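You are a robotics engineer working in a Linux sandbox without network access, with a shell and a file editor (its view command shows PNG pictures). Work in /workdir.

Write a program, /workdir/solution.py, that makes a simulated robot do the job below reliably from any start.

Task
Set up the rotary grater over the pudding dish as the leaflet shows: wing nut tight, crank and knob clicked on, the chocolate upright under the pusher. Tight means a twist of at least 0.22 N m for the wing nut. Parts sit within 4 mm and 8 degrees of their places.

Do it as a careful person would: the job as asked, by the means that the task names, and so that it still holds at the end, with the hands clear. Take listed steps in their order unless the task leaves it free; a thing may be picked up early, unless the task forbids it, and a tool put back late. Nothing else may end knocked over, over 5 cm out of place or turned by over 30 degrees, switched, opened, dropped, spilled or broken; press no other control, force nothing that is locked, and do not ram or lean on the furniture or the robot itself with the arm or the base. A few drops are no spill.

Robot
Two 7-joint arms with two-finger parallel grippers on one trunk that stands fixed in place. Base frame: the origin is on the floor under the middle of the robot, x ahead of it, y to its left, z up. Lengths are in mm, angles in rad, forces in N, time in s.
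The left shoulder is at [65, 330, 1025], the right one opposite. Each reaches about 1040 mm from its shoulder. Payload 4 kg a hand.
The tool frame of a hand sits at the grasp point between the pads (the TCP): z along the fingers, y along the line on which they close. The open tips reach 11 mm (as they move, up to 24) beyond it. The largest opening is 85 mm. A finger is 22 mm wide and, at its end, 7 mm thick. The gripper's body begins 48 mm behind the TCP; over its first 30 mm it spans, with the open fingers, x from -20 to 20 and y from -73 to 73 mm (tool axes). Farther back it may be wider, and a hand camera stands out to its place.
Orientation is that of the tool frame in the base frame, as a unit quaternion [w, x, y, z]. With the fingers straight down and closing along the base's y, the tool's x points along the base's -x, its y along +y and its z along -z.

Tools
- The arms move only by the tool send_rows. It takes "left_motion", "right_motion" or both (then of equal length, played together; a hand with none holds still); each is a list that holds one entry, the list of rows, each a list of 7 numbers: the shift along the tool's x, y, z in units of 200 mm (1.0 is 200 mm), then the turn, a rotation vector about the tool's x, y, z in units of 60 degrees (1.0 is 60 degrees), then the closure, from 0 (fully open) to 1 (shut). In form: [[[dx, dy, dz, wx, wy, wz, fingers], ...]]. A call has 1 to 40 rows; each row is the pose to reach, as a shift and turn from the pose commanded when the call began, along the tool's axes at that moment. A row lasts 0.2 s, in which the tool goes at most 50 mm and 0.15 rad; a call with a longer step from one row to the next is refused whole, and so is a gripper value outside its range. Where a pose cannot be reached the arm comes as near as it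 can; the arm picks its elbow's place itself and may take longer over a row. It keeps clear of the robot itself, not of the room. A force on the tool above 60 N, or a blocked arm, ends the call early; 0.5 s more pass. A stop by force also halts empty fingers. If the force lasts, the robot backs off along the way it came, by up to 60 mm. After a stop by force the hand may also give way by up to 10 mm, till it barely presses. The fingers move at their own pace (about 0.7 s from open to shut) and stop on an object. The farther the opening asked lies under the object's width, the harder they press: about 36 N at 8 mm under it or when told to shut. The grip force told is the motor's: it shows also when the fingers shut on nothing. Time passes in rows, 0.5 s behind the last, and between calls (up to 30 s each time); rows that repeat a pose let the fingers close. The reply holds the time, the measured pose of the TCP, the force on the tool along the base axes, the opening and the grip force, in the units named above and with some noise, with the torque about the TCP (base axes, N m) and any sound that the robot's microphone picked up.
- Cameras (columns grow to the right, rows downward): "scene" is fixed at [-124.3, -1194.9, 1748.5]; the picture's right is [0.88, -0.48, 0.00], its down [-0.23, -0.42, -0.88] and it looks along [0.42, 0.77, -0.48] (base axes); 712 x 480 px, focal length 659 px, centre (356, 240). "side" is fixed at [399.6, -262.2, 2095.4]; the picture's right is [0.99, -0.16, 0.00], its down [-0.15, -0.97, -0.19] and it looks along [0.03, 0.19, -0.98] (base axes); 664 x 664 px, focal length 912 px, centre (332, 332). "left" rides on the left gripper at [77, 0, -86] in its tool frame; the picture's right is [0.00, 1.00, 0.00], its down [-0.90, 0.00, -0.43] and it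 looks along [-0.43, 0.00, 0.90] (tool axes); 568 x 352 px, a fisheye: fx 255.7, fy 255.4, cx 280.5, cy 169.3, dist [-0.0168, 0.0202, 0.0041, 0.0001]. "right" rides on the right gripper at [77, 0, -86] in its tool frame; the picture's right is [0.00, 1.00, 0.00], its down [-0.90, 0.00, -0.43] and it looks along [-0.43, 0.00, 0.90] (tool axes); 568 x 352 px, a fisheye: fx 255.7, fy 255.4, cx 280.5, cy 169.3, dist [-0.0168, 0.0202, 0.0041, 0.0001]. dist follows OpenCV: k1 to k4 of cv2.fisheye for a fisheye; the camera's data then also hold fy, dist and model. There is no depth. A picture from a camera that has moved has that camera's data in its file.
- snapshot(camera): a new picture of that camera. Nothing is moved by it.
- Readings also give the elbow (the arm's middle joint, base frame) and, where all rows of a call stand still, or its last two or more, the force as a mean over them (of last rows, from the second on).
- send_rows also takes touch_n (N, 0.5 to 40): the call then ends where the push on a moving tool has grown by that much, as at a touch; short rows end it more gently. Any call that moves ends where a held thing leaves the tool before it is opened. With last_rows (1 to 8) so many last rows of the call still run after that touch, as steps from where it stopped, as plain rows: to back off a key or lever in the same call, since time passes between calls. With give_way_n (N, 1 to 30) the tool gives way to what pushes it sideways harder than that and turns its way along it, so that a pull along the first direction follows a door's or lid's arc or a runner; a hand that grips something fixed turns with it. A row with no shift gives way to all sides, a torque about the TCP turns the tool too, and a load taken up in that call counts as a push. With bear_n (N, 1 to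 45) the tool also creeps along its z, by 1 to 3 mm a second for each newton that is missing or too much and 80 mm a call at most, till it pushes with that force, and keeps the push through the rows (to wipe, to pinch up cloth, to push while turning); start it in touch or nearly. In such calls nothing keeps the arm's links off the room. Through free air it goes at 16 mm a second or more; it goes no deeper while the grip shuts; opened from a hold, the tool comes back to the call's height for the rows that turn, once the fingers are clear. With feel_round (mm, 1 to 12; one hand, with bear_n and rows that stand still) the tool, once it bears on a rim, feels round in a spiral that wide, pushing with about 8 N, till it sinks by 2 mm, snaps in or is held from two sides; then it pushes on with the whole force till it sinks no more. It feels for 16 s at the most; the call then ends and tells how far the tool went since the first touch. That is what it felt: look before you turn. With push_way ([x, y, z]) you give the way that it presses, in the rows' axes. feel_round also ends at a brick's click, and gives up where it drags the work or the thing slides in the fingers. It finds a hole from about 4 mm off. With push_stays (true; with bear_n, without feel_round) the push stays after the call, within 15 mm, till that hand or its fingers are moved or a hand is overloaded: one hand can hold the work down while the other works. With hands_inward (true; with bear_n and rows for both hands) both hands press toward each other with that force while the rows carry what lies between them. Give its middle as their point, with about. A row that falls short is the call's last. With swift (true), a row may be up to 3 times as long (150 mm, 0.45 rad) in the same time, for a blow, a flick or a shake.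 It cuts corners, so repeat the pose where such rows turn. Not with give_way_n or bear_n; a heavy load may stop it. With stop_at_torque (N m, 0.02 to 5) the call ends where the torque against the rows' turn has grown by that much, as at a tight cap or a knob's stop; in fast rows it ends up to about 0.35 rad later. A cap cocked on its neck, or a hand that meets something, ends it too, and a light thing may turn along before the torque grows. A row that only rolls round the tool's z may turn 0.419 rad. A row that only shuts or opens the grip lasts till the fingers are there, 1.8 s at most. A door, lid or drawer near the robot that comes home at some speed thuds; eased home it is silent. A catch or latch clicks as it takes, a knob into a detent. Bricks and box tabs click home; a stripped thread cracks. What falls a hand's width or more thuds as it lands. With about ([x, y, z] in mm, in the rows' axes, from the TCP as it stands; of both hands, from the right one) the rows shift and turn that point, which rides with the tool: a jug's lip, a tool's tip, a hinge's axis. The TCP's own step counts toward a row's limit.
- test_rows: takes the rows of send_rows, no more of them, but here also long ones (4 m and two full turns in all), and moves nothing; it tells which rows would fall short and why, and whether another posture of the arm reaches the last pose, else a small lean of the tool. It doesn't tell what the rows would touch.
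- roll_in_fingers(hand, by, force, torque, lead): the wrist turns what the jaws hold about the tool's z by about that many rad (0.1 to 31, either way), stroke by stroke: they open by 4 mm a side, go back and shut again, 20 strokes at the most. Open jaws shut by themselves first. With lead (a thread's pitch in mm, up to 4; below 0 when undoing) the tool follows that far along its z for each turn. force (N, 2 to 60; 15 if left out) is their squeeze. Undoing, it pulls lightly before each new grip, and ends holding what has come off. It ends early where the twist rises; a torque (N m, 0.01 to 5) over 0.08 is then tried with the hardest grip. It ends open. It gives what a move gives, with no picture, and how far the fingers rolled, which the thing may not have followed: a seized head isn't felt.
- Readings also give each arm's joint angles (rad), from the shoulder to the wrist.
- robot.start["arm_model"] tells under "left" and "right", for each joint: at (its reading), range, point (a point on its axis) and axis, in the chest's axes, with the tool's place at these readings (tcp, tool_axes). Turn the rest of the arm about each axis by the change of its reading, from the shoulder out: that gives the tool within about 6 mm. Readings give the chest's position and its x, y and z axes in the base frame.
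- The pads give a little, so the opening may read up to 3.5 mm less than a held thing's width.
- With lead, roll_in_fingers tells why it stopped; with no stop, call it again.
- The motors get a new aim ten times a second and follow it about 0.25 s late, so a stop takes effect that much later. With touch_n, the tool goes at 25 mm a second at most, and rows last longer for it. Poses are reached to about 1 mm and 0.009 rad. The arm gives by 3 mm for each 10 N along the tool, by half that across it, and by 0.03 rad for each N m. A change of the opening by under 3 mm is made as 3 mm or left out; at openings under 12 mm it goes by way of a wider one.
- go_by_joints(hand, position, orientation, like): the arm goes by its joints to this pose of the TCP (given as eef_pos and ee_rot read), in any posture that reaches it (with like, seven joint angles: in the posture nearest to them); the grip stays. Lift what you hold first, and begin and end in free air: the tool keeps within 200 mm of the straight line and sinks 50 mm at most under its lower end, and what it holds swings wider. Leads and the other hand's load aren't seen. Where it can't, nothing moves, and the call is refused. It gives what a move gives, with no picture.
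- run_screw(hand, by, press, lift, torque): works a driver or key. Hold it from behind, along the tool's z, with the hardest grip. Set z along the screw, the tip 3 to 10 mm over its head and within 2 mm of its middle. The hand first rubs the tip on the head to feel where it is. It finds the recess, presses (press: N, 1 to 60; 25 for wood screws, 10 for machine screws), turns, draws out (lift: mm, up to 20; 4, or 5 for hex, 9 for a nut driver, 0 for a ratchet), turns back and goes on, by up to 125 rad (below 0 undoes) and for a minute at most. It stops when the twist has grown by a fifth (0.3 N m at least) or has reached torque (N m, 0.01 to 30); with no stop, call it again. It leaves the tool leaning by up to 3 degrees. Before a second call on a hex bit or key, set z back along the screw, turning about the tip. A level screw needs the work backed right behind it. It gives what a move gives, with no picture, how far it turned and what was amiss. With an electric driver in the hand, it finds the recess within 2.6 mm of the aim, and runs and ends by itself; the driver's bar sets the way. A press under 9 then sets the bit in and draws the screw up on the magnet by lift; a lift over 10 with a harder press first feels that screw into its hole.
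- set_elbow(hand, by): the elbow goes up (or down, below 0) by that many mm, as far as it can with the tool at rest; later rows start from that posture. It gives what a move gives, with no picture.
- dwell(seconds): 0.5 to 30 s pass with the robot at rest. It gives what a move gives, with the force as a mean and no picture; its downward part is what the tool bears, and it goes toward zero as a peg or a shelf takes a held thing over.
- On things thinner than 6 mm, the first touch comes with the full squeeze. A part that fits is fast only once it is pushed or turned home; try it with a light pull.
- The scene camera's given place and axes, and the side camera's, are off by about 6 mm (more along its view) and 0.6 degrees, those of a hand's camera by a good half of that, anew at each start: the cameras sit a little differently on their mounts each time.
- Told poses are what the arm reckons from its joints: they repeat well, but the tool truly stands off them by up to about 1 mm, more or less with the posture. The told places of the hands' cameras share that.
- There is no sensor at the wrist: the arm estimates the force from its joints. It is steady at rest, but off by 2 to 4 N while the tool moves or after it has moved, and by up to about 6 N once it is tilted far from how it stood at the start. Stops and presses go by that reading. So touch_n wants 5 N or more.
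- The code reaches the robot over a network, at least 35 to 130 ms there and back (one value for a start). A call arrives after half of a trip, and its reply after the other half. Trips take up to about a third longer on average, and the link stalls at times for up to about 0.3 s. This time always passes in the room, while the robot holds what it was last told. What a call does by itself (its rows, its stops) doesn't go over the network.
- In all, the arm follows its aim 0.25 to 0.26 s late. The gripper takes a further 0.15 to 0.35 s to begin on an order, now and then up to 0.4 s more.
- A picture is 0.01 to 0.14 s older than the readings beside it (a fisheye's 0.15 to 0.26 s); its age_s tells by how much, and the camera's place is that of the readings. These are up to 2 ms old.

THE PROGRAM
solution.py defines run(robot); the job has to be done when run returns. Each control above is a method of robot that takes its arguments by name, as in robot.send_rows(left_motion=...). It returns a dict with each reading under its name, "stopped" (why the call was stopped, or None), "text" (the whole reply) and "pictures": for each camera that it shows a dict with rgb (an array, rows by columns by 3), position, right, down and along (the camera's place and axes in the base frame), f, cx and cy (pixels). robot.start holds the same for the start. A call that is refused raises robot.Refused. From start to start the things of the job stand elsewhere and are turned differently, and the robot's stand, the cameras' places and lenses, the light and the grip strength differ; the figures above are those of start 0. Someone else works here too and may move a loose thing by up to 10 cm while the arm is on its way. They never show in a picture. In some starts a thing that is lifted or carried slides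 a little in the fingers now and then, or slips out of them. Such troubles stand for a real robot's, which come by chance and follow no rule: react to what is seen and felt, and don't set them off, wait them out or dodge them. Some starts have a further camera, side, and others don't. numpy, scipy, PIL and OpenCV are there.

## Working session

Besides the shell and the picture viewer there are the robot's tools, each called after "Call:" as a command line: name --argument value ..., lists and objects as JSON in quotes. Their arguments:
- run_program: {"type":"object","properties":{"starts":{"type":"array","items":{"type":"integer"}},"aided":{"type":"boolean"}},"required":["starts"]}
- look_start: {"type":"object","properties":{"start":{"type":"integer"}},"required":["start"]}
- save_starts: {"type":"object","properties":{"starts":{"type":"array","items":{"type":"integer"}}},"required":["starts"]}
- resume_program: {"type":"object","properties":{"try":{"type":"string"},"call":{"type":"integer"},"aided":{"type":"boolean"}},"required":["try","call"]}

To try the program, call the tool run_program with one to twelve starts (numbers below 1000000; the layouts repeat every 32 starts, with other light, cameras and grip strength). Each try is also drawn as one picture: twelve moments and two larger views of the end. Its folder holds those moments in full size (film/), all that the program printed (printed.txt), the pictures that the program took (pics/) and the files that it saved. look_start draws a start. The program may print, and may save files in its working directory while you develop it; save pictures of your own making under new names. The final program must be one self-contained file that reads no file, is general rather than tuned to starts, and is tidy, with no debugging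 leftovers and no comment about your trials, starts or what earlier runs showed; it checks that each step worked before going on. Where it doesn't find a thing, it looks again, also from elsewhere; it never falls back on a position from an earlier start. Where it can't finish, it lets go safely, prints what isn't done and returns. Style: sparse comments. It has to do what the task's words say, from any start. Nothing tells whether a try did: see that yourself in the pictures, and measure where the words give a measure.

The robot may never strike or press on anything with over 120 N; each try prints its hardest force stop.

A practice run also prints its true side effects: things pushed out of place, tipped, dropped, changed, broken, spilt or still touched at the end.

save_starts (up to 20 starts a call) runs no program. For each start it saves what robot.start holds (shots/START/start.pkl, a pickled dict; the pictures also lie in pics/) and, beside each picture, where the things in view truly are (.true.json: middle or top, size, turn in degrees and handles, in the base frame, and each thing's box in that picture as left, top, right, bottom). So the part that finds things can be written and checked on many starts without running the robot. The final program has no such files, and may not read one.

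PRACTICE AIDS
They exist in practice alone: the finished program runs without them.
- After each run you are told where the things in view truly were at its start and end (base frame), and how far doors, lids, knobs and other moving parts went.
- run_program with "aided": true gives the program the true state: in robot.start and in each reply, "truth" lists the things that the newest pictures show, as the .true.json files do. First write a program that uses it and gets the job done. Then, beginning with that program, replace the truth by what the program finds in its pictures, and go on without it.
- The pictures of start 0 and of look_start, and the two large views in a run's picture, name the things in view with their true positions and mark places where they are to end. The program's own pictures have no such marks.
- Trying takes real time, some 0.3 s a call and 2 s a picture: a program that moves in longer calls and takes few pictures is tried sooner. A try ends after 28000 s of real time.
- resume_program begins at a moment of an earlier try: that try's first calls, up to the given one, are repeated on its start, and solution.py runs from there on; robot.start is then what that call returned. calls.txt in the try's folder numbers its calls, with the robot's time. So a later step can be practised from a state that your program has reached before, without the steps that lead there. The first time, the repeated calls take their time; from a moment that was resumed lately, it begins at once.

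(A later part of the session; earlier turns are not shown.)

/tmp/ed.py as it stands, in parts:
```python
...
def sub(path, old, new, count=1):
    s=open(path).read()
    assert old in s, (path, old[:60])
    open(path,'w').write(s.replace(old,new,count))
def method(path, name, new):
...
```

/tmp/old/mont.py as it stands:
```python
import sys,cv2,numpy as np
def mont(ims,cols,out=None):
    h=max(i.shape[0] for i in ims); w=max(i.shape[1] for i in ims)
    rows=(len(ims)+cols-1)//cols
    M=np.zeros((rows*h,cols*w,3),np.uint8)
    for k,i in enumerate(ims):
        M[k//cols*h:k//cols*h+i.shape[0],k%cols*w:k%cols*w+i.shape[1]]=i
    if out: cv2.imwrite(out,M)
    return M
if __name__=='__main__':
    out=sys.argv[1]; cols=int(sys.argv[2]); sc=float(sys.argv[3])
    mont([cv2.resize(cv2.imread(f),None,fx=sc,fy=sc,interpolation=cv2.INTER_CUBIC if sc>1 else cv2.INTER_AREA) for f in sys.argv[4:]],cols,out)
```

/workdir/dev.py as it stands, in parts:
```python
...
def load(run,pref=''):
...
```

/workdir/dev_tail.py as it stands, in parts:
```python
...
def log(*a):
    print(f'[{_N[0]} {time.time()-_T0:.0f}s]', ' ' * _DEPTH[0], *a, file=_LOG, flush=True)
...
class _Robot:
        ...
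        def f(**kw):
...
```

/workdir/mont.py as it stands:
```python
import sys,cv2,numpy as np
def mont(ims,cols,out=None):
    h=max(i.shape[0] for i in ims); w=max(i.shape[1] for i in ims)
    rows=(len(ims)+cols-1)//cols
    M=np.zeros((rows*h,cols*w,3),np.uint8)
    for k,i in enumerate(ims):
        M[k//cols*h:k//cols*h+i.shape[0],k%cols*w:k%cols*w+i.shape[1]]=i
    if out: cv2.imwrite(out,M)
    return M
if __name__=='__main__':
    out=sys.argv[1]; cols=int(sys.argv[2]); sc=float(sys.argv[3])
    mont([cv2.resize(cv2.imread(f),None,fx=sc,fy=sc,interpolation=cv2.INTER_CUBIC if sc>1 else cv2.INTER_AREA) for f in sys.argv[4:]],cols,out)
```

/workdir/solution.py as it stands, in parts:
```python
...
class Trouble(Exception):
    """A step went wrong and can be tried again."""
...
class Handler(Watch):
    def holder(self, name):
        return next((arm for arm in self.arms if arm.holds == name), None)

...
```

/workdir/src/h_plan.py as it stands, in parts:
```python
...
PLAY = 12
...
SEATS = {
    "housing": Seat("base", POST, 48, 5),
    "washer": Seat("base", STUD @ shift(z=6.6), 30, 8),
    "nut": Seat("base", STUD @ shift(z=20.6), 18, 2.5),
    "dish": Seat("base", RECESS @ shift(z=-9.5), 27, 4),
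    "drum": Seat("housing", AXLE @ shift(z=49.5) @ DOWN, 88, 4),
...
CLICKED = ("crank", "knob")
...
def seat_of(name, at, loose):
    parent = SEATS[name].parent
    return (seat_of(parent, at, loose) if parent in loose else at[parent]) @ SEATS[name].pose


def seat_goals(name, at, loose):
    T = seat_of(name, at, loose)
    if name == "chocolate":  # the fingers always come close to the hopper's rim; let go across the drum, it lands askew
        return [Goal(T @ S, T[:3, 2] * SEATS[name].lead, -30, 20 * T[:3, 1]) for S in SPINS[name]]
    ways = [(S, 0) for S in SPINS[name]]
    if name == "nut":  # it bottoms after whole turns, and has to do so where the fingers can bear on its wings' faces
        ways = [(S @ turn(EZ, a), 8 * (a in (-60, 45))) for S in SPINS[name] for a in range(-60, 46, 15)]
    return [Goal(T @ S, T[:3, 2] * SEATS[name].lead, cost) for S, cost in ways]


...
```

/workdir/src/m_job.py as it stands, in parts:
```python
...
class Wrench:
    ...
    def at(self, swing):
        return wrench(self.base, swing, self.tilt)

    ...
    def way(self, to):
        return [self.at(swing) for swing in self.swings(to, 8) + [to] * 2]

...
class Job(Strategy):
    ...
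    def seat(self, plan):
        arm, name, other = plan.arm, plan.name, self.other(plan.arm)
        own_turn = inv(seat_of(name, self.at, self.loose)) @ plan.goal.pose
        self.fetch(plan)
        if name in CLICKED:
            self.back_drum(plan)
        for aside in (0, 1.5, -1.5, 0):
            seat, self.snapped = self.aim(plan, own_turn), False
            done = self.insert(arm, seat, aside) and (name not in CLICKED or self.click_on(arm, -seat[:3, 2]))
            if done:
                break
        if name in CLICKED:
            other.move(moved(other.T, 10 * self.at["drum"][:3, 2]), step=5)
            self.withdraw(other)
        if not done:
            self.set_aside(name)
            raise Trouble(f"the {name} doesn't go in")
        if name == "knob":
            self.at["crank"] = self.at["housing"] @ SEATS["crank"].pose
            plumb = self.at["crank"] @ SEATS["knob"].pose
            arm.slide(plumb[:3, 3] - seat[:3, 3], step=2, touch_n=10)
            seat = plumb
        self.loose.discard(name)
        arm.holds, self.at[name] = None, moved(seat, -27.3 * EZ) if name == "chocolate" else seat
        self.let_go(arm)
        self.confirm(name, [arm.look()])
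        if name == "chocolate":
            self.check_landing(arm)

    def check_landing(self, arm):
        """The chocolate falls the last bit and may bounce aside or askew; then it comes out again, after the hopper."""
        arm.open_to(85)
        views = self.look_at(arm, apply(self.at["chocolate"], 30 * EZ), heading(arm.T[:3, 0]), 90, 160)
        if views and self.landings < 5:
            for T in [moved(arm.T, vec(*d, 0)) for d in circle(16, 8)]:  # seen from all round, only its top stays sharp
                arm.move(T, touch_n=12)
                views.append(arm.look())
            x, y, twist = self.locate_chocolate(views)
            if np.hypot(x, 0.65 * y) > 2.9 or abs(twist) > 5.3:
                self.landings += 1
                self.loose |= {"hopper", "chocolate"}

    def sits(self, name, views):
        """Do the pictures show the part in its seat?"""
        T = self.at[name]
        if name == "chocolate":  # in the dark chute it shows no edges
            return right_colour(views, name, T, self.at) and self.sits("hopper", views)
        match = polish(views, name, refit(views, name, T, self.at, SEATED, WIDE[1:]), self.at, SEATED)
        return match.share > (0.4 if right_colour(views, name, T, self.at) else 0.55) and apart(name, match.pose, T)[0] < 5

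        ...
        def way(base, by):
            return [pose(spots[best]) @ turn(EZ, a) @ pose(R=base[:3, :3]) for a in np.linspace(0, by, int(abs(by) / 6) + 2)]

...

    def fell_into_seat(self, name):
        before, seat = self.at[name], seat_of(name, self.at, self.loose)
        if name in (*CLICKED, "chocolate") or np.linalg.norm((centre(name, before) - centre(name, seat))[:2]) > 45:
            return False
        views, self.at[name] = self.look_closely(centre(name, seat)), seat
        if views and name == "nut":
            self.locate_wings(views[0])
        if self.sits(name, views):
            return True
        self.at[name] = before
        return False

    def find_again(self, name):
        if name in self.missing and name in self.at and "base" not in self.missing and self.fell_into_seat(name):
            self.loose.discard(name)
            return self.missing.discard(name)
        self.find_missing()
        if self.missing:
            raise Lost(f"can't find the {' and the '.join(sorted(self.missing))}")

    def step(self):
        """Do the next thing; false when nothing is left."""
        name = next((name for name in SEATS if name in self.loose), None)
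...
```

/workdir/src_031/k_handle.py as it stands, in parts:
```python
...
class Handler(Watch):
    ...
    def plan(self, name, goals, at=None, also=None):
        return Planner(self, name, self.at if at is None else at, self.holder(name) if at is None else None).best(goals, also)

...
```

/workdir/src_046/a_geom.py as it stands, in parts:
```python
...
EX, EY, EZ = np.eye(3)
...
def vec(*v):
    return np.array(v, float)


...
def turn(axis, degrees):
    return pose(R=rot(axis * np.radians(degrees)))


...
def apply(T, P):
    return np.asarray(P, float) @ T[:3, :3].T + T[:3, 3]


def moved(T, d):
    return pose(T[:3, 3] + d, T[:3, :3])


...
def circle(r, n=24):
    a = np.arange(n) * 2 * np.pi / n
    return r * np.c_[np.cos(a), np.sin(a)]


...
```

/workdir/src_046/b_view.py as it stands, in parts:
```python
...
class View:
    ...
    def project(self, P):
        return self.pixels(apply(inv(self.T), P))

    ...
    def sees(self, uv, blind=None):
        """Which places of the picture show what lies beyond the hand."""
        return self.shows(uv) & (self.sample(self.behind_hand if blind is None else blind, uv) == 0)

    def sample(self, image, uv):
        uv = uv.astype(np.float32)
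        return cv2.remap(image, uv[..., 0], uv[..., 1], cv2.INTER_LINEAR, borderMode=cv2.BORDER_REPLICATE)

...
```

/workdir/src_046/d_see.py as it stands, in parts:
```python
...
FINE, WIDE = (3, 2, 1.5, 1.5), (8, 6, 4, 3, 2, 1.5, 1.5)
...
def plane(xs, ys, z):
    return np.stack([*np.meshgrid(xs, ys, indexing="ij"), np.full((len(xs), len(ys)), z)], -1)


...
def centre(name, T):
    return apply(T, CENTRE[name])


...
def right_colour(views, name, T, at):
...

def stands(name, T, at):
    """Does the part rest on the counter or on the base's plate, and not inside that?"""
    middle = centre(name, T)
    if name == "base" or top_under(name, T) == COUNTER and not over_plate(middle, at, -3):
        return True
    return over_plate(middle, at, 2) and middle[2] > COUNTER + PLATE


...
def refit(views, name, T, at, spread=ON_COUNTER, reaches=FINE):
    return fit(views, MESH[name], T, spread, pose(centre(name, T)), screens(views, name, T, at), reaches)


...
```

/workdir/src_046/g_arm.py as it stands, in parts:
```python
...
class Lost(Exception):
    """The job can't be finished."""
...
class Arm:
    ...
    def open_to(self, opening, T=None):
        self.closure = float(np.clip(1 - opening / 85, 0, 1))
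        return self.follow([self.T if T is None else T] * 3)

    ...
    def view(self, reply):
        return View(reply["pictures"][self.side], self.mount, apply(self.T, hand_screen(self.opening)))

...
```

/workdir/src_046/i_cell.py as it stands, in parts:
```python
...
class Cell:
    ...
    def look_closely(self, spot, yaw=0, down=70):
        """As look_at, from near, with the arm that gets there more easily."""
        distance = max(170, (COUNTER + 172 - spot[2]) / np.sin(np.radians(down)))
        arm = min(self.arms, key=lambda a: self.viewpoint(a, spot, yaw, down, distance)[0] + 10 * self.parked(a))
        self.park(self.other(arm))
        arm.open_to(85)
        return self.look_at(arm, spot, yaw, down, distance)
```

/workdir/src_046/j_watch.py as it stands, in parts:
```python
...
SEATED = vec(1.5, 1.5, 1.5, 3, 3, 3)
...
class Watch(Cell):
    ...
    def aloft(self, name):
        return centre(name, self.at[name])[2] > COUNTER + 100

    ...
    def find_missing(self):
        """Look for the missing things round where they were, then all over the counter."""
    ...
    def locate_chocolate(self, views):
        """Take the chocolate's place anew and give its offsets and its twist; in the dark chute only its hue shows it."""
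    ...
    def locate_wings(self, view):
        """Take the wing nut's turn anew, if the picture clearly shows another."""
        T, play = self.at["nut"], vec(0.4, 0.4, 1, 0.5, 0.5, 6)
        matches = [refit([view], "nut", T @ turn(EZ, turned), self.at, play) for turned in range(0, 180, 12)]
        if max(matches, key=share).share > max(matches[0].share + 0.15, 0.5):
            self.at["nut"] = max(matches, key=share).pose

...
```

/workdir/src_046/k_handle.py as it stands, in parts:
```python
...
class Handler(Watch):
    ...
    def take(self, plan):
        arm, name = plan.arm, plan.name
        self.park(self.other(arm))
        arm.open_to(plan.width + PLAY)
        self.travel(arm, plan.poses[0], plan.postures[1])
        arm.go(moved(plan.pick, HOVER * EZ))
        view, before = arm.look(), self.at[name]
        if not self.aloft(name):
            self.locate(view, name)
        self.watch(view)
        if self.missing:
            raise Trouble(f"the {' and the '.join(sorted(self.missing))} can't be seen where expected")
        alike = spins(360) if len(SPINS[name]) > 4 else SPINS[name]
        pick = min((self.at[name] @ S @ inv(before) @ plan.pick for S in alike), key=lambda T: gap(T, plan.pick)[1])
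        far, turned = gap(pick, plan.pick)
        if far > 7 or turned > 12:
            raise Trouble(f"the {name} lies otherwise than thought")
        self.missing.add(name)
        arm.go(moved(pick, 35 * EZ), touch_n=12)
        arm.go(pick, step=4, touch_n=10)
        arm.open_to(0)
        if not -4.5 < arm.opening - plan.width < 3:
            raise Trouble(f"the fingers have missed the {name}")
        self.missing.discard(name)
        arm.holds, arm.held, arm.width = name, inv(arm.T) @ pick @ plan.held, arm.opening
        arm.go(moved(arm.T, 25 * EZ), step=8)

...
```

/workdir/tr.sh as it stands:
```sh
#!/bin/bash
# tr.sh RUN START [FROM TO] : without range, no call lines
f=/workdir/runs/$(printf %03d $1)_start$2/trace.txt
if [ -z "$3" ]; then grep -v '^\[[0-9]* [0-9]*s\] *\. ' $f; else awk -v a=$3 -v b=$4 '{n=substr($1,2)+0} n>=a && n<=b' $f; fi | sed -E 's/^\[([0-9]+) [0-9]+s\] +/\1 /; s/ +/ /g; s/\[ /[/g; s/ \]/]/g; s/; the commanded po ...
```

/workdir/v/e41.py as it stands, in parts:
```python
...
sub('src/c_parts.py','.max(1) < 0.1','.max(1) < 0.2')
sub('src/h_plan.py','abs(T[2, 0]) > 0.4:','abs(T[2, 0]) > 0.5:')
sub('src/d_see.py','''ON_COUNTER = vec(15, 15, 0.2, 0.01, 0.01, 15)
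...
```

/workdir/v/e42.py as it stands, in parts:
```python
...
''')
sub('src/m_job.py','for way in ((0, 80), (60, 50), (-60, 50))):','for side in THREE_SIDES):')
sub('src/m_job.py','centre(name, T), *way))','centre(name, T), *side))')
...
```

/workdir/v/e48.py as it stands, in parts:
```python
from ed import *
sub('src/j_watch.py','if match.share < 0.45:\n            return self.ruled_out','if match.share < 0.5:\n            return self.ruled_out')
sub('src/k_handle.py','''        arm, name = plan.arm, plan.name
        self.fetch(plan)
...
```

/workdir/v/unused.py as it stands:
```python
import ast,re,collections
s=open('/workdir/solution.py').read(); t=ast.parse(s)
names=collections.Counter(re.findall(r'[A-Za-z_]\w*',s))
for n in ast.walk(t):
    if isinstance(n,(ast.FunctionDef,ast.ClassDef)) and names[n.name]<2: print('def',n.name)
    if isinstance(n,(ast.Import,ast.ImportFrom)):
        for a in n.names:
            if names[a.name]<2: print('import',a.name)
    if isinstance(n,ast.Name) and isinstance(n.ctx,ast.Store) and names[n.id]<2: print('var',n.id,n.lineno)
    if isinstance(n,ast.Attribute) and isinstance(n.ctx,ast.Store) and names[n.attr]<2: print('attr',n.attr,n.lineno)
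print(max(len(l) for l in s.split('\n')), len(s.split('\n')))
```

```bash
cd /workdir && cat runs/040_start5/printed.txt; W=170 ./tr.sh 40 5 | grep -n -i "choc" | head -40
```

```text
trying again: the crank was let fall
trying again: the chocolate was let fall
trying again: the chocolate isn't in its place
trying again: the fingers have missed the chocolate
trying again: the fingers have missed the chocolate
trying again: stopped in row 3 (left hand): the force on the tool changed by as much as was asked; the commanded pose now lies on the row's line, as far along as the tool got
trying again: the chocolate can't be seen where expected
trying again: the chocolate can't be seen where expected
CAP
summary turns6.19 DROP:crank find_missing DROP:chocolate find_missing find_missing set_down:chocolate find_missing find_missing set_down:chocolate find_missing find_missing find_missing
calls 945 real 1996 loose {'chocolate', 'pusher'}
12:44 missing {'nut', 'chocolate', 'knob', 'washer'}
14:44 missing {'nut', 'chocolate', 'knob', 'washer'}
15:44 recognise chocolate knob washer nut
16:44 found chocolate [658.2 27.6 915.1] [-0. -0. 1.] err [0.2 1.6 0.1] tilt 0 yaw 112.0
125:341 recognise base housing drum dish hopper crank pusher chocolate knob washer nut False
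128:341 recognise base housing drum dish hopper crank pusher chocolate knob washer nut True
130:341 recognise base housing drum dish hopper crank pusher chocolate knob washer nut True
179:467 next_move chocolate
180:467 next_move -> <chocolate left c10 w22 lean 30/30 cam 0.5 n7 to [494.8 113.4 1058.]> True
181:467 seat <chocolate left c10 w22 lean 30/30 cam 0.5 n7 to [494.8 113.4 1058.]>
182:467 take <chocolate left c10 w22 lean 30/30 cam 0.5 n7 to [494.8 113.4 1058.]>
183:473 locate chocolate M(0.85,49.0) True moved [-0.9 -0.5 0.] 1.8deg err [-0.7 1.1 0.1] tilt 0 yaw 112.0
184:477 DROP chocolate
185:479 !! seat Trouble('the chocolate was let fall')
189:493 recognise base housing drum dish hopper crank pusher chocolate knob washer nut False
190:493 found chocolate [679.7 37.7 915.] [-0. -0. 1.] err [0.7 1.7 4.] tilt 90 yaw 113.0
192:497 locate chocolate M(0.73,65.0) True moved [-4.9 -3.6 -0.] 0.1deg err [-4.2 -1.9 4.] tilt 90 yaw 113.0
193:497 recognise base housing drum dish hopper crank pusher chocolate knob washer nut True
195:497 recognise base housing drum dish hopper crank pusher chocolate knob washer nut True
198:497 next_move chocolate
199:497 next_move -> <chocolate left c9 w22 lean 30/30 cam 0.5 n6 to [494.8 113.4 1058.]> True
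200:497 seat <chocolate left c9 w22 lean 30/30 cam 0.5 n6 to [494.8 113.4 1058.]>
201:497 take <chocolate left c9 w22 lean 30/30 cam 0.5 n6 to [494.8 113.4 1058.]>
202:502 locate chocolate M(0.74,50.0) True moved [3.9 2.1 -0.] 0.2deg err [-0.3 0.2 4.] tilt 90 yaw 113.0
203:512 aim <chocolate left c9 w22 lean 30/30 cam 0.5 n6 to [494.8 113.4 1058.]> 
204:514 locate_in_hand chocolate M(0.72,28.0) 0.72 moved [0.7 0.1 -0.1] 4.7deg err [-0.2 -0.2 3.4] tilt 90 yaw 95.0
208:519 aim <chocolate left c9 w22 lean 30/30 cam 0.5 n6 to [494.8 113.4 1058.]> 
209:521 locate_in_hand chocolate M(0.76,31.0) 0.54 moved [-0.2 -0. 0.1] 0.2deg err [4.8 0.9 2.9] tilt 117 yaw 96.0
213:526 aim <chocolate left c9 w22 lean 30/30 cam 0.5 n6 to [494.8 113.4 1058.]> 
214:528 locate_in_hand chocolate M(0.73,28.0) 0.68 moved [-0.9 -0.1 0.3] 0.3deg err [6.4 1. 1.9] tilt 132 yaw 96.0
218:533 aim <chocolate left c9 w22 lean 30/30 cam 0.5 n6 to [494.8 113.4 1058.]> 
219:535 locate_in_hand chocolate M(0.70,28.0) 0.70 moved [-0.6 -0.1 0.2] 0.1deg err [6.3 1.2 1.7] tilt 132 yaw 96.0
224:544 sits chocolate M(0.00,0) False moved [0. 0. 0.] 0.0deg err [11.7 3.3 -18.3] tilt 174 yaw 96.0
225:550 sits chocolate M(0.00,0) False moved [0. 0. 0.] 0.0deg err [11.7 3.3 -18.3] tilt 174 yaw 96.0
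226:559 sits chocolate M(0.00,0) False moved [0. 0. 0.] 0.0deg err [11.7 3.3 -18.3] tilt 174 yaw 96.0
227:569 sits chocolate M(0.00,0) False moved [0. 0. 0.] 0.0deg err [11.7 3.3 -18.3] tilt 174 yaw 96.0
229:589 recognise base housing drum dish hopper crank pusher chocolate knob washer nut False
230:589 missing {'chocolate'}
231:589 recognise base housing drum dish hopper crank pusher chocolate knob washer nut True
232:589 missing {'chocolate'}
```

```bash
cd /workdir && cat src/b_view.py | sed -n 1,75p; grep -n "def circle" -A4 src/a_geom.py; grep -n "def plane" -A4 src/*.py; grep -n "chocolate" src/d_see.py src/g_arm.py; cat ed.py; cat mk.sh
```

```text
# ---------------------------------------------------------------- pictures

class View:
    """A picture with its camera; `mount` corrects the told camera pose, `screen` is the hand before it."""

    def __init__(self, pic, mount=None, screen=None):
        self.pic, self.screen = pic, screen
        R = np.c_[pic["right"], pic["down"], pic["along"]]
        self.told = pose(pic["position"], Rotation.from_matrix(R).as_matrix())
        self.mount = np.eye(4) if mount is None else mount
        self.rgb = pic["rgb"].astype(np.float32)
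        r, g, b = self.rgb.transpose(2, 0, 1)
        light = cv2.GaussianBlur((r + g + b) / 3, (0, 0), 0.6)
        tint = [cv2.GaussianBlur(c, (0, 0), 0.8) for c in (1.2 * (r - g), 2.0 * (g - b))]
        self.channels = np.dstack([light, *tint]) * (100 / np.percentile(light[light > 8], 75))

    @property
    def T(self):
        return self.told @ self.mount

    def pixels(self, C):
        """Picture coordinates of points in the camera's frame."""
        p = self.pic
        x, y, z = np.moveaxis(C, -1, 0)
        if p.get("model") == "fisheye":
            r = np.hypot(x, y) + 1e-9
            t = np.arctan2(r, z)
            k, t2 = p["dist"], t * t
            scale = t * (1 + t2 * (k[0] + t2 * (k[1] + t2 * (k[2] + t2 * k[3])))) / r
        else:
            scale = 1 / np.maximum(z, 1e-3)
        return np.stack([p["cx"] + p["f"] * x * scale, p["cy"] + p.get("fy", p["f"]) * y * scale], -1)

    def project(self, P):
        return self.pixels(apply(inv(self.T), P))

    def shows(self, uv, margin=4):
        h, w = self.rgb.shape[:2]
        u, v = uv[..., 0], uv[..., 1]
        ok = (u > margin) & (u < w - 1 - margin) & (v > margin) & (v < h - 1 - margin)
        if self.pic.get("model") == "fisheye":
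            ok &= np.hypot(u - self.pic["cx"], v - self.pic["cy"]) < 0.47 * w - margin
        return ok

    @cached_property
    def behind_hand(self):
        mask = np.zeros(self.rgb.shape[:2], np.uint8)
        for corners in self.project(self.screen):
            cv2.fillConvexPoly(mask, corners.round().astype(np.int32), 1)
        return cv2.dilate(mask, np.ones((9, 9), np.uint8))

    def blind(self, points):
        """The pixels that show the hand, or the things that these points cover."""
        mask, uv = np.zeros_like(self.behind_hand), self.project(points)
        u, v = uv[self.shows(uv, 0)].round().astype(int).T
        mask[v, u] = 1
        return self.behind_hand | cv2.erode(cv2.dilate(mask, np.ones((13, 13), np.uint8)), np.ones((9, 9), np.uint8))

    def sees(self, uv, blind=None):
        """Which places of the picture show what lies beyond the hand."""
        return self.shows(uv) & (self.sample(self.behind_hand if blind is None else blind, uv) == 0)

    def sample(self, image, uv):
        uv = uv.astype(np.float32)
        return cv2.remap(image, uv[..., 0], uv[..., 1], cv2.INTER_LINEAR, borderMode=cv2.BORDER_REPLICATE)

    def edge_points(self, mesh, T, screens=(), step=2.5):
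        """Visible edge points of the mesh at T: edge index, place along it, picture normal, is it an outline."""
        M = inv(self.T) @ T
        eye = inv(M)[:3, 3]
        sight = unit(eye - mesh.edges.mean(1))
        facing = (mesh.normals * sight[:, None]).sum(2)
        outline = (facing[:, 0] > 0) != (facing[:, 1] > 0)
93:def circle(r, n=24):
94-    a = np.arange(n) * 2 * np.pi / n
95-    return r * np.c_[np.cos(a), np.sin(a)]
96-
97-
src/d_see.py:88:def plane(xs, ys, z):
src/d_see.py-89-    return np.stack([*np.meshgrid(xs, ys, indexing="ij"), np.full((len(xs), len(ys)), z)], -1)
src/d_see.py-90-
src/d_see.py-91-
src/d_see.py-92-def find_hob(views):
src/d_see.py:199:               crank=RED, knob=BLACK, hopper=GREY, chocolate=((-1, 0.42), (0, 68)), pusher=RED)
import re
def sub(path, old, new, count=1):
    s=open(path).read()
    assert old in s, (path, old[:60])
    open(path,'w').write(s.replace(old,new,count))
def method(path, name, new):
    s=open(path).read()
    m=re.search(r'^( *)def '+name+r'\(.*?(?=\n\n+(?:\1| {0,4})(?:def |class |@|#|[A-Z_]+ ?[,=])|\Z)', s, re.S|re.M)
    i=m.start(); ind=m.group(1)
    lines=s[i:].split('\n'); k=1
    while k<len(lines) and (not lines[k].strip() or lines[k].startswith(ind+' ')): k+=1
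    while not lines[k-1].strip(): k-=1
    open(path,'w').write(s[:i]+new.strip('\n')+'\n'+'\n'.join(lines[k:]))
#!/bin/sh
# mk.sh [final | RUNDIR CALL]
cd /workdir
if [ "$1" = final ]; then cat src/[a-z]_*.py > solution.py; exit; fi
cat src/[a-z]_*.py dev_tail.py > solution.py
if [ -n "$1" ]; then echo "RESUME = ('$1', $2)" >> solution.py; fi
```

```bash
cd /workdir && cat > v/tilt.py <<'E'
from dev import *
for d in sorted(glob.glob('runs/049_start*')):
    with open(d+'/ch.pkl','rb') as f:
        out=[]
        while f.peek(1):
            r=pickle.load(f); t=r['truth']
            if 'chocolate' in t and 'hopper' in t:
                o=(vec(*t['chocolate']['centre'])-t['hopper']['centre'])@r['at']['housing'][:3,:3]
                out.append(f"y{o[1]:+.0f} t{t['chocolate'].get('tilt')}")
    last=None
    with open(d+'/log.pkl','rb') as f:
        while f.peek(1):
            s=pickle.load(f)
            for x in s['truth'] or []:
                if x['name']=='chocolate chunk': last=(s['tag'],x['centre'],x.get('tilt'))
                if x['name']=='grater pusher': p=(x['centre'],x.get('tilt'))
    print(d[5:],out,last,p)
E
./py v/tilt.py; ls runs/049_start3
```

```text
049_start1 ['y+2 t4', 'y+1 t4', 'y+1 t3', 'y+1 t0', 'y-2 t6'] ('inspect_@1270', [543.0, -115.0, 1045.0], 2) ([544.0, -113.0, 1088.0], 2)
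049_start11 ['y-1 t5', 'y-2 t5'] ('examine_hopper@1272', [499.0, -11.0, 1044.0], 6) ([642.0, -129.0, 928.0], 0)
049_start13 ['y-2 t5', 'y-0 t6', 'y-0 t5', 'y-1 t7'] ('inspect_@1107', [511.0, -12.0, 1045.0], 2) ([511.0, -12.0, 1088.0], 2)
049_start16 ['y-1 t4', 'y-1 t6', 'y+1 t7', 'y-2 t3'] ('inspect_@1076', [484.0, -15.0, 1045.0], 2) ([485.0, -13.0, 1088.0], 2)
049_start20 ['y-1 t3', 'y-1 t4', 'y-1 t4', 'y-2 t4'] ('inspect_@1053', [563.0, 80.0, 1044.0], 4) ([563.0, 80.0, 1087.0], 4)
049_start24 ['y-0 t7', 'y+3 t4', 'y+2 t5', 'y+1 t3', 'y-3 t2'] ('inspect_@1212', [561.0, 39.0, 1045.0], 1) ([563.0, 39.0, 1088.0], 1)
049_start27 ['y-0 t0', 'y-0 t2', 'y+2 t2', 'y+1 t7'] ('inspect_@1065', [567.0, -11.0, 1045.0], 2) ([567.0, -11.0, 1088.0], 2)
049_start29 ['y-0 t4', 'y-0 t3', 'y-1 t4', 'y-1 t4'] ('inspect_@1134', [496.0, -126.0, 1045.0], 3) ([496.0, -126.0, 1088.0], 3)
049_start3 ['y-2 t4', 'y+1 t2', 'y-1 t4', 'y+1 t4'] ('inspect_@1048', [523.0, 39.0, 1045.0], 2) ([521.0, 41.0, 1088.0], 2)
049_start6 ['y-0 t12', 'y-0 t6', 'y-0 t3', 'y-1 t6'] ('inspect_@1042', [646.0, 28.0, 1045.0], 2) ([647.0, 27.0, 1088.0], 2)
049_start85 ['y+1 t7', 'y+1 t6', 'y+1 t6', 'y+1 t7'] ('inspect_@1106', [486.0, -31.0, 1045.0], 1) ([485.0, -30.0, 1088.0], 1)
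049_start91 ['y-1 t2', 'y-1 t4', 'y-1 t3', 'y-1 t2', 'y-2 t6'] ('inspect_@1207', [564.0, -11.0, 1045.0], 2) ([563.0, -12.0, 1088.0], 2)
calls.txt
ch.pkl
film
film.png
log.pkl
pics
printed.txt
q.pkl
solution.py
steps.pkl
trace.txt
```

```bash
cd /workdir && cat > p17.py <<'E'
from ed import *
sub('src/d_see.py','''def stands(name, T, at):''','''def brownness(channels, darkest=1):
    light, red, yellow = np.moveaxis(channels, -1, 0)
    return (red - 0.6 * yellow) / np.maximum(light, darkest)


def stands(name, T, at):''')
sub('src/h_plan.py','''def seat_goals(name, at, loose):''','''def landed(name, seat):
    """The chocolate is let go above its place and falls the rest of the way."""
    return moved(seat, -27.3 * EZ) if name == "chocolate" else seat


def seat_goals(name, at, loose):''')
method('src/j_watch.py','locate_chocolate','''
    def chute_filled(self, view):
        """Does the chute look brown inside, against the grey round it? In its dark, only the hue shows the chocolate."""
        top = self.at["housing"] @ SEATS["pusher"].pose
        patches = plane(range(-6, 7), range(-6, 7), 0), np.c_[circle(21), np.zeros(24)][None]
        inside, wall = (view.project(apply(top, P)) for P in patches)
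        brown, grey = (brownness(view.sample(view.channels, uv).mean((0, 1))) for uv in (inside, wall))
        return view.sees(inside).all() and brown > grey + 0.14

    def measure_chocolate(self, views):
        """The chocolate's offsets from the chute's middle, and its twist."""
        hopper = refit(views[:1], "hopper", self.at["hopper"], self.at, SEATED, WIDE[1:]).pose
        top = moved(self.at["housing"], (hopper - self.at["hopper"])[:3, 3] * (1, 1, 0)) @ SEATS["pusher"].pose
        P, twists = plane(np.arange(-20, 20.1, 0.5), np.arange(-20, 20.1, 0.5), 0), np.arange(-16, 17)
        near, far = np.sort(np.abs(P[..., :2]), -1).transpose(2, 0, 1)
        square = ((11.2 - far) * np.exp(-0.5 * ((11.2 - far) / 1.5) ** 2) * (near < 10)).astype(np.float32)
        middle, scores = far < 6, []
        for twist in twists:
            spots = apply(top @ turn(EZ, twist), P)
            channels = np.mean([view.sample(view.channels, view.project(spots)) for view in views], 0)
            hue = brownness(channels, np.median(channels[middle, 0]) + 1e-3)
            scores.append(cv2.filter2D(np.clip(hue - np.median(hue[middle]), -0.5, 0.15).astype(np.float32), -1, square)[middle])
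        best = np.max(scores, 1)
        x, y, _ = apply(turn(EZ, twists[best.argmax()]), P[middle][scores[best.argmax()].argmax()])
        return x, np.clip(y, -3, 3), np.average(twists, weights=np.maximum(best - 0.85 * best.max(), 1e-9))
''')
sub('src/k_handle.py','''        arm.open_to(plan.width + PLAY)
''','''        arm.open_to(plan.width + PLAY * (2 if self.aloft(name) else 1))  # up in the neck it may lean any way
''')
sub('src/m_job.py','''        arm.holds, self.at[name] = None, moved(seat, -27.3 * EZ) if name == "chocolate" else seat''','''        arm.holds, self.at[name] = None, landed(name, seat_of(name, self.at, self.loose) if name == "chocolate" else seat)''')
sub('src/m_job.py','''            x, y, twist = self.locate_chocolate(views)
            if np.hypot(x, 0.65 * y) > 2.9 or abs(twist) > 5.3:''','''            x, y, twist = self.measure_chocolate(views)
            if np.hypot(x, 0.65 * y) > 2.7 or abs(twist) > 4.5:''')
sub('src/m_job.py','''        if name == "chocolate":  # in the dark chute it shows no edges
            return right_colour(views, name, T, self.at) and self.sits("hopper", views)''','''        if name == "chocolate":
            return any(map(self.chute_filled, views)) and ("hopper" in self.loose or self.sits("hopper", views))''')
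method('src/m_job.py','fell_into_seat','''
    def fell_into_seat(self, name):
        before, seat = self.at[name], landed(name, seat_of(name, self.at, self.loose))
        if name in CLICKED or np.linalg.norm((centre(name, before) - centre(name, seat))[:2]) > 45:
            return False
        views, self.at[name] = self.look_closely(centre(name, seat), 0, 85 if name == "chocolate" else 70), seat
        if views and name == "nut":
            self.locate_wings(views[0])
        if self.sits(name, views):
            return True
        self.at[name] = before
        return False
''')
method('src/m_job.py','find_again','''
    def find_again(self, name):
        name = "chocolate" if name == "hopper" and name not in self.missing else name
        if name in self.missing and name in self.at and "base" not in self.missing and self.fell_into_seat(name):
            self.loose -= {name} - {"chocolate"}  # chocolate that has dropped in may lie any way, and comes out again
            return self.missing.discard(name)
        self.find_missing()
        if self.missing:
            raise Lost(f"can't find the {' and the '.join(sorted(self.missing))}")
''')
E
./py p17.py && sed -i 's/locate_chocolate/measure_chocolate/g' dev_tail.py exp_land.py && grep -n "chocolate" dry.py | head; grep -n "measure_chocolate\|locate_chocolate" -r src dry.py stress.py dev_tail.py
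```

```text
src/j_watch.py:226:    def measure_chocolate(self, views):
src/m_job.py:194:            x, y, twist = self.measure_chocolate(views)
dev_tail.py:73:        elif name == 'measure_chocolate':
dev_tail.py:101:for _n in ('locate', 'locate_assembly', 'locate_in_hand', 'sits', 'locate_crank', 'locate_wings', 'measure_chocolate', 'watch', 'shut_in'): _wrap(Job, _n, quiet=True)
```

```bash
cd /workdir && ./py - <<'E'
from ed import *
sub('src/m_job.py','landed(name, seat_of(name, self.at, self.loose) if name == "chocolate" else seat)','landed(name, seat)')
E
cat > exp_neck.py <<'E'

_drops = []
_take1, _aim1, _step1 = Job.take, Job.aim, Job.step
def _drop(self, arm, why):
    log('DROP', why); _drops.append(why); _TROUBLES[0] -= 1
    arm.open_to(arm.opening + 6); arm.open_to(0)
    raise Trouble('the chocolate was let fall ' + why)
def _take(self, plan):
    high = plan.name == 'chocolate' and self.aloft('chocolate')
    _take1(self, plan)
    if high and 'lift' not in _drops: _drop(self, plan.arm, 'lift')
def _aim(self, plan, own):
    r = _aim1(self, plan, own)
    if plan.name == 'chocolate' and 'hover' not in _drops: _drop(self, plan.arm, 'hover')
    return r
def _step(self):
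    if 'chocolate' in self.at and 'chocolate' in self.loose and self.aloft('chocolate') and not _drops and not self.holder('chocolate'):
        self.at['chocolate'] = landed('chocolate', self.at['housing'] @ SEATS['chocolate'].pose)
    return _step1(self)
Job.take, Job.aim, Job.step = _take, _aim, _step
E
./mk.sh 049_start11 830 && cat exp_neck.py >> solution.py && grep -n "^ *830\b" runs/049_start11/calls.txt | cut -c1-200; sed -n 828,833p runs/049_start11/calls.txt | cut -c1-160
```

```text
830:830 1571.4 s send_rows
828 1570.1 s dwell
829 1570.2 s snapshot
830 1571.4 s send_rows
831 1583.5 s go_by_joints
832 1587.3 s go_by_joints
833 1589.1 s send_rows
```

Call:
resume_program --try "049_start11" --call 830 --aided true

```text
start 11: the program ran to its end; ended at 2146 s after 354 calls; force stops 0; side effects: none; picture: runs/050_start11/film.png
truly, at the start (base frame, mm): grater base middle [487.0, 20.0, 927.0], turned -89.0 degrees; grater housing middle [392.0, 191.0, 965.0], turned -164.0 degrees; thick washer middle [674.0, 123.0, 904.0], turned -155.0 degrees; pudding dish middle [662.0, 211.0, 918.0], turned -166.0 degrees; grater drum middle [658.0, 40.0, 929.0], turned -64.0 degrees; grater hopper middle [461.0, -177.0, 920.0], turned -97.0 degrees; chocolate chunk middle [559.0, -149.0, 915.0], turned 116.0 degrees; grater pusher middle [642.0, -129.0, 928.0], turned 104.0 degrees; wing nut middle [406.0, -153.0, 909.0], turned 86.0 degrees; grater crank middle [601.0, -199.0, 915.0], turned -178.0 degrees; crank knob middle [585.0, -73.0, 912.0], turned 90.0 degrees; drum rest middle [656.0, 42.0, 906.0], turned -56.0 degrees; small burner cap middle [569.0, -402.0, 931.0], turned -90.0 degrees; small burner crown middle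 [569.0, -402.0, 923.0], turned -90.0 degrees; pan support middle [569.0, -402.0, 931.0], turned -90.0 degrees
truly, at the end (base frame, mm): grater base middle [485.0, 21.0, 927.0], turned -92.0 degrees; grater housing middle [478.0, -11.0, 983.0], turned -92.0 degrees; thick washer middle [443.0, -8.0, 929.0], turned 170.0 degrees; pudding dish middle [502.0, 58.0, 927.0], turned 66.0 degrees; grater drum middle [500.0, -10.0, 1007.0], turned -92.0 degrees; grater hopper middle [500.0, -8.0, 1057.0], turned -92.0 degrees; chocolate chunk middle [498.0, -7.0, 1045.0], turned 90.0 degrees; grater pusher middle [498.0, -7.0, 1088.0], turned 88.0 degrees; wing nut middle [443.0, -7.0, 942.0], turned -33.0 degrees; grater crank middle [500.0, -57.0, 983.0], turned -11.0 degrees; crank knob middle [500.0, -69.0, 956.0], turned -1.0 degrees; fridge door middle [311.0, 581.0, 1262.0], turned to 0.0 degrees (shut 0.0, open 112.0); oven mode dial middle [335.0, -379.0, 808.0], turned to 0.0 degrees (shut 0.0, open 270.0); front left knob middle [443.0, -474.0, 921.0], turned to 0.0 degrees (shut 0.0, open 160.0); back left knob middle [443.0, -527.0, 921.0], turned to 0.0 degrees (shut 0.0, open 160.0)
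truly, parts that move: oven mode dial turns from 0 (shut) to 270 (open) degrees: 0 at the start, 0 to 0 on the way, 0 at the end; front left knob turns from 0 (shut) to 160 (open) degrees: 0 at the start, 0 to 0 on the way, 0 at the end; back left knob turns from 0 (shut) to 160 (open) degrees: 0 at the start, 0 to 0 on the way, 0 at the end; top left drawer unit drawer slides from 0 (shut) to 470 (open) mm: 0 at the start, 0 to 0 on the way, 0 at the end; fridge door turns from 0 (shut) to 112 (open) degrees: 0 at the start, 0 to 0 on the way, 0 at the end; second left drawer unit drawer slides from 0 (shut) to 470 (open) mm: 0 at the start, 0 to 0 on the way, 0 at the end
trying again: the chocolate was let fall lift
trying again: the hopper has slipped out of the fingers
trying again: the chocolate was let fall hover
the grater is set up
summary set_down:hopper set_down:chocolate set_down:chocolate find_missing set_down:hopper set_down:chocolate choc[-0.5 -2.   0.9]
calls 1184 real 1318 loose set()
```

```bash
cd /workdir; W=200 ./tr.sh 50 11 | grep -i "choc\|DROP\|!!" | grep -v "recognise\|lay_anew\|next_move" | cut -c1-170
```

```text
860 set_down <chocolate left c23 w22 lean 10/10 cam 0.2 n5 to [441. -131. 900.]>
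860 take <chocolate left c23 w22 lean 10/10 cam 0.2 n5 to [441. -131. 900.]>
869 DROP lift
871 !! set_down Trouble('the chocolate was let fall lift')
878 sits chocolate M(0.00,0) True moved [0. 0. 0.] 0.0deg err [-3.2 -1.7 1.7] tilt 7 yaw 88.0
878 set_down <chocolate right c23 w22 lean 0/0 cam -0.0 n6 to [441. -131. 900.]>
878 take <chocolate right c23 w22 lean 0/0 cam -0.0 n6 to [441. -131. 900.]>
899 locate_in_hand chocolate M(0.87,56.0) 0.87 moved [0.3 1.4 -1.] 0.9deg err [0.5 -0.1 0.1] tilt 1 yaw 90.0
907 locate chocolate M(0.73,70.0) True moved [-0.2 0.1 -0.] 0.4deg err [-0.2 -0. -0.] tilt 0 yaw 90.0
924 !! seat Trouble('the hopper has slipped out of the fingers')
982 seat <chocolate left c10 w22 lean 30/30 cam 0.5 n6 to [500.1 -7.9 1058.]>
982 take <chocolate left c10 w22 lean 30/30 cam 0.5 n6 to [500.1 -7.9 1058.]>
991 locate chocolate M(0.82,52.0) True moved [-0.7 -0.3 0.] 0.1deg err [-0.9 -0.3 -0.] tilt 0 yaw 90.0
1001 aim <chocolate left c10 w22 lean 30/30 cam 0.5 n6 to [500.1 -7.9 1058.]> 
1003 locate_in_hand chocolate M(0.83,29.0) 0.83 moved [-0.2 0. 0.] 0.6deg err [-0.7 -0.2 1.7] tilt 1 yaw 89.0
1003 DROP hover
1005 !! seat Trouble('the chocolate was let fall hover')
1011 sits chocolate M(0.82,137.0) moved [0. 0. 0.] 0.0deg err [-2.3 3.5 0.7] tilt 5 yaw 86.0
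1041 set_down <chocolate right c24 w22 lean 10/10 cam 0.2 n6 to [396. 169. 900.]>
1041 take <chocolate right c24 w22 lean 10/10 cam 0.2 n6 to [396. 169. 900.]>
1059 locate_in_hand chocolate M(0.69,40.0) 0.69 moved [0. 0.1 0.3] 0.8deg err [1.6 -0.2 1.8] tilt 8 yaw 90.0
1067 locate chocolate M(0.85,65.0) True moved [0.9 0.2 -0.] 0.8deg err [-0.1 -0.2 -0.] tilt 0 yaw 90.0
1093 seat <chocolate right c9 w22 lean 30/30 cam 0.5 n6 to [500.1 -8.7 1058.]>
1093 take <chocolate right c9 w22 lean 30/30 cam 0.5 n6 to [500.1 -8.7 1058.]>
1101 locate chocolate M(0.78,51.0) True moved [0.1 0.6 0.] 0.2deg err [-0.1 0.4 -0.] tilt 0 yaw 90.0
1111 aim <chocolate right c9 w22 lean 30/30 cam 0.5 n6 to [500.1 -8.7 1058.]> 
1113 locate_in_hand chocolate M(0.73,35.0) 0.73 moved [0.1 -0. 0.1] 0.7deg err [-0.2 -1.1 -0.6] tilt 1 yaw 89.0
1120 sits chocolate M(0.82,78.0) moved [0. 0. 0.] 0.0deg err [2.7 -0.9 0.7] tilt 2 yaw 90.0
1148 measure_chocolate -0.47 -2.01 0.95 true [-0.9 -2. -12.]
```

```bash
cd /workdir && timeout 400 ./py dry.py 21 0 2>&1 | tail -5; ./mk.sh final && ./py v/unused.py; rm -rf src_051; cp -r src src_051; wc solution.py; head -40 solution.py
```

```text
== 21 33s 286 houL | wasL | nutL | tightR40 | disL | druL | craR | knob r c38 w24 lean 22/25 | hopR | choR | pusR []
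== 0 90s 322 houR | wasR | nutR | tightR40 | disL | druL | (53s) | **LAY pusher r c12 w26 lean 20/20 up[0. 0. 1.]** | **LAY crank r c35 w25 lean 10/10 up[0. 0. 1.]** | craR | knoR | hopR | choL | pusR []
import numpy
def __add__
146 2456
  2455  15197 118419 solution.py
from collections import Counter, defaultdict, namedtuple
from contextlib import suppress
from functools import cache, cached_property
from itertools import islice, product

import cv2
import numpy as np
from scipy.spatial import ConvexHull, cKDTree
from scipy.spatial.distance import cdist
from scipy.spatial.transform import Rotation

EX, EY, EZ = np.eye(3)


# ---------------------------------------------------------------- poses

def vec(*v):
    return np.array(v, float)


def unit(v):
    return v / (np.linalg.norm(v, axis=-1, keepdims=True) + 1e-12)


def rot(v):
    return cv2.Rodrigues(np.asarray(v, float))[0]


def rotvec(R):
    return Rotation.from_matrix(R[:3, :3]).as_rotvec()


def pose(p=(0, 0, 0), R=None):
    T = np.eye(4)
    T[:3, 3] = p
    if R is not None:
        T[:3, :3] = R
    return T
```

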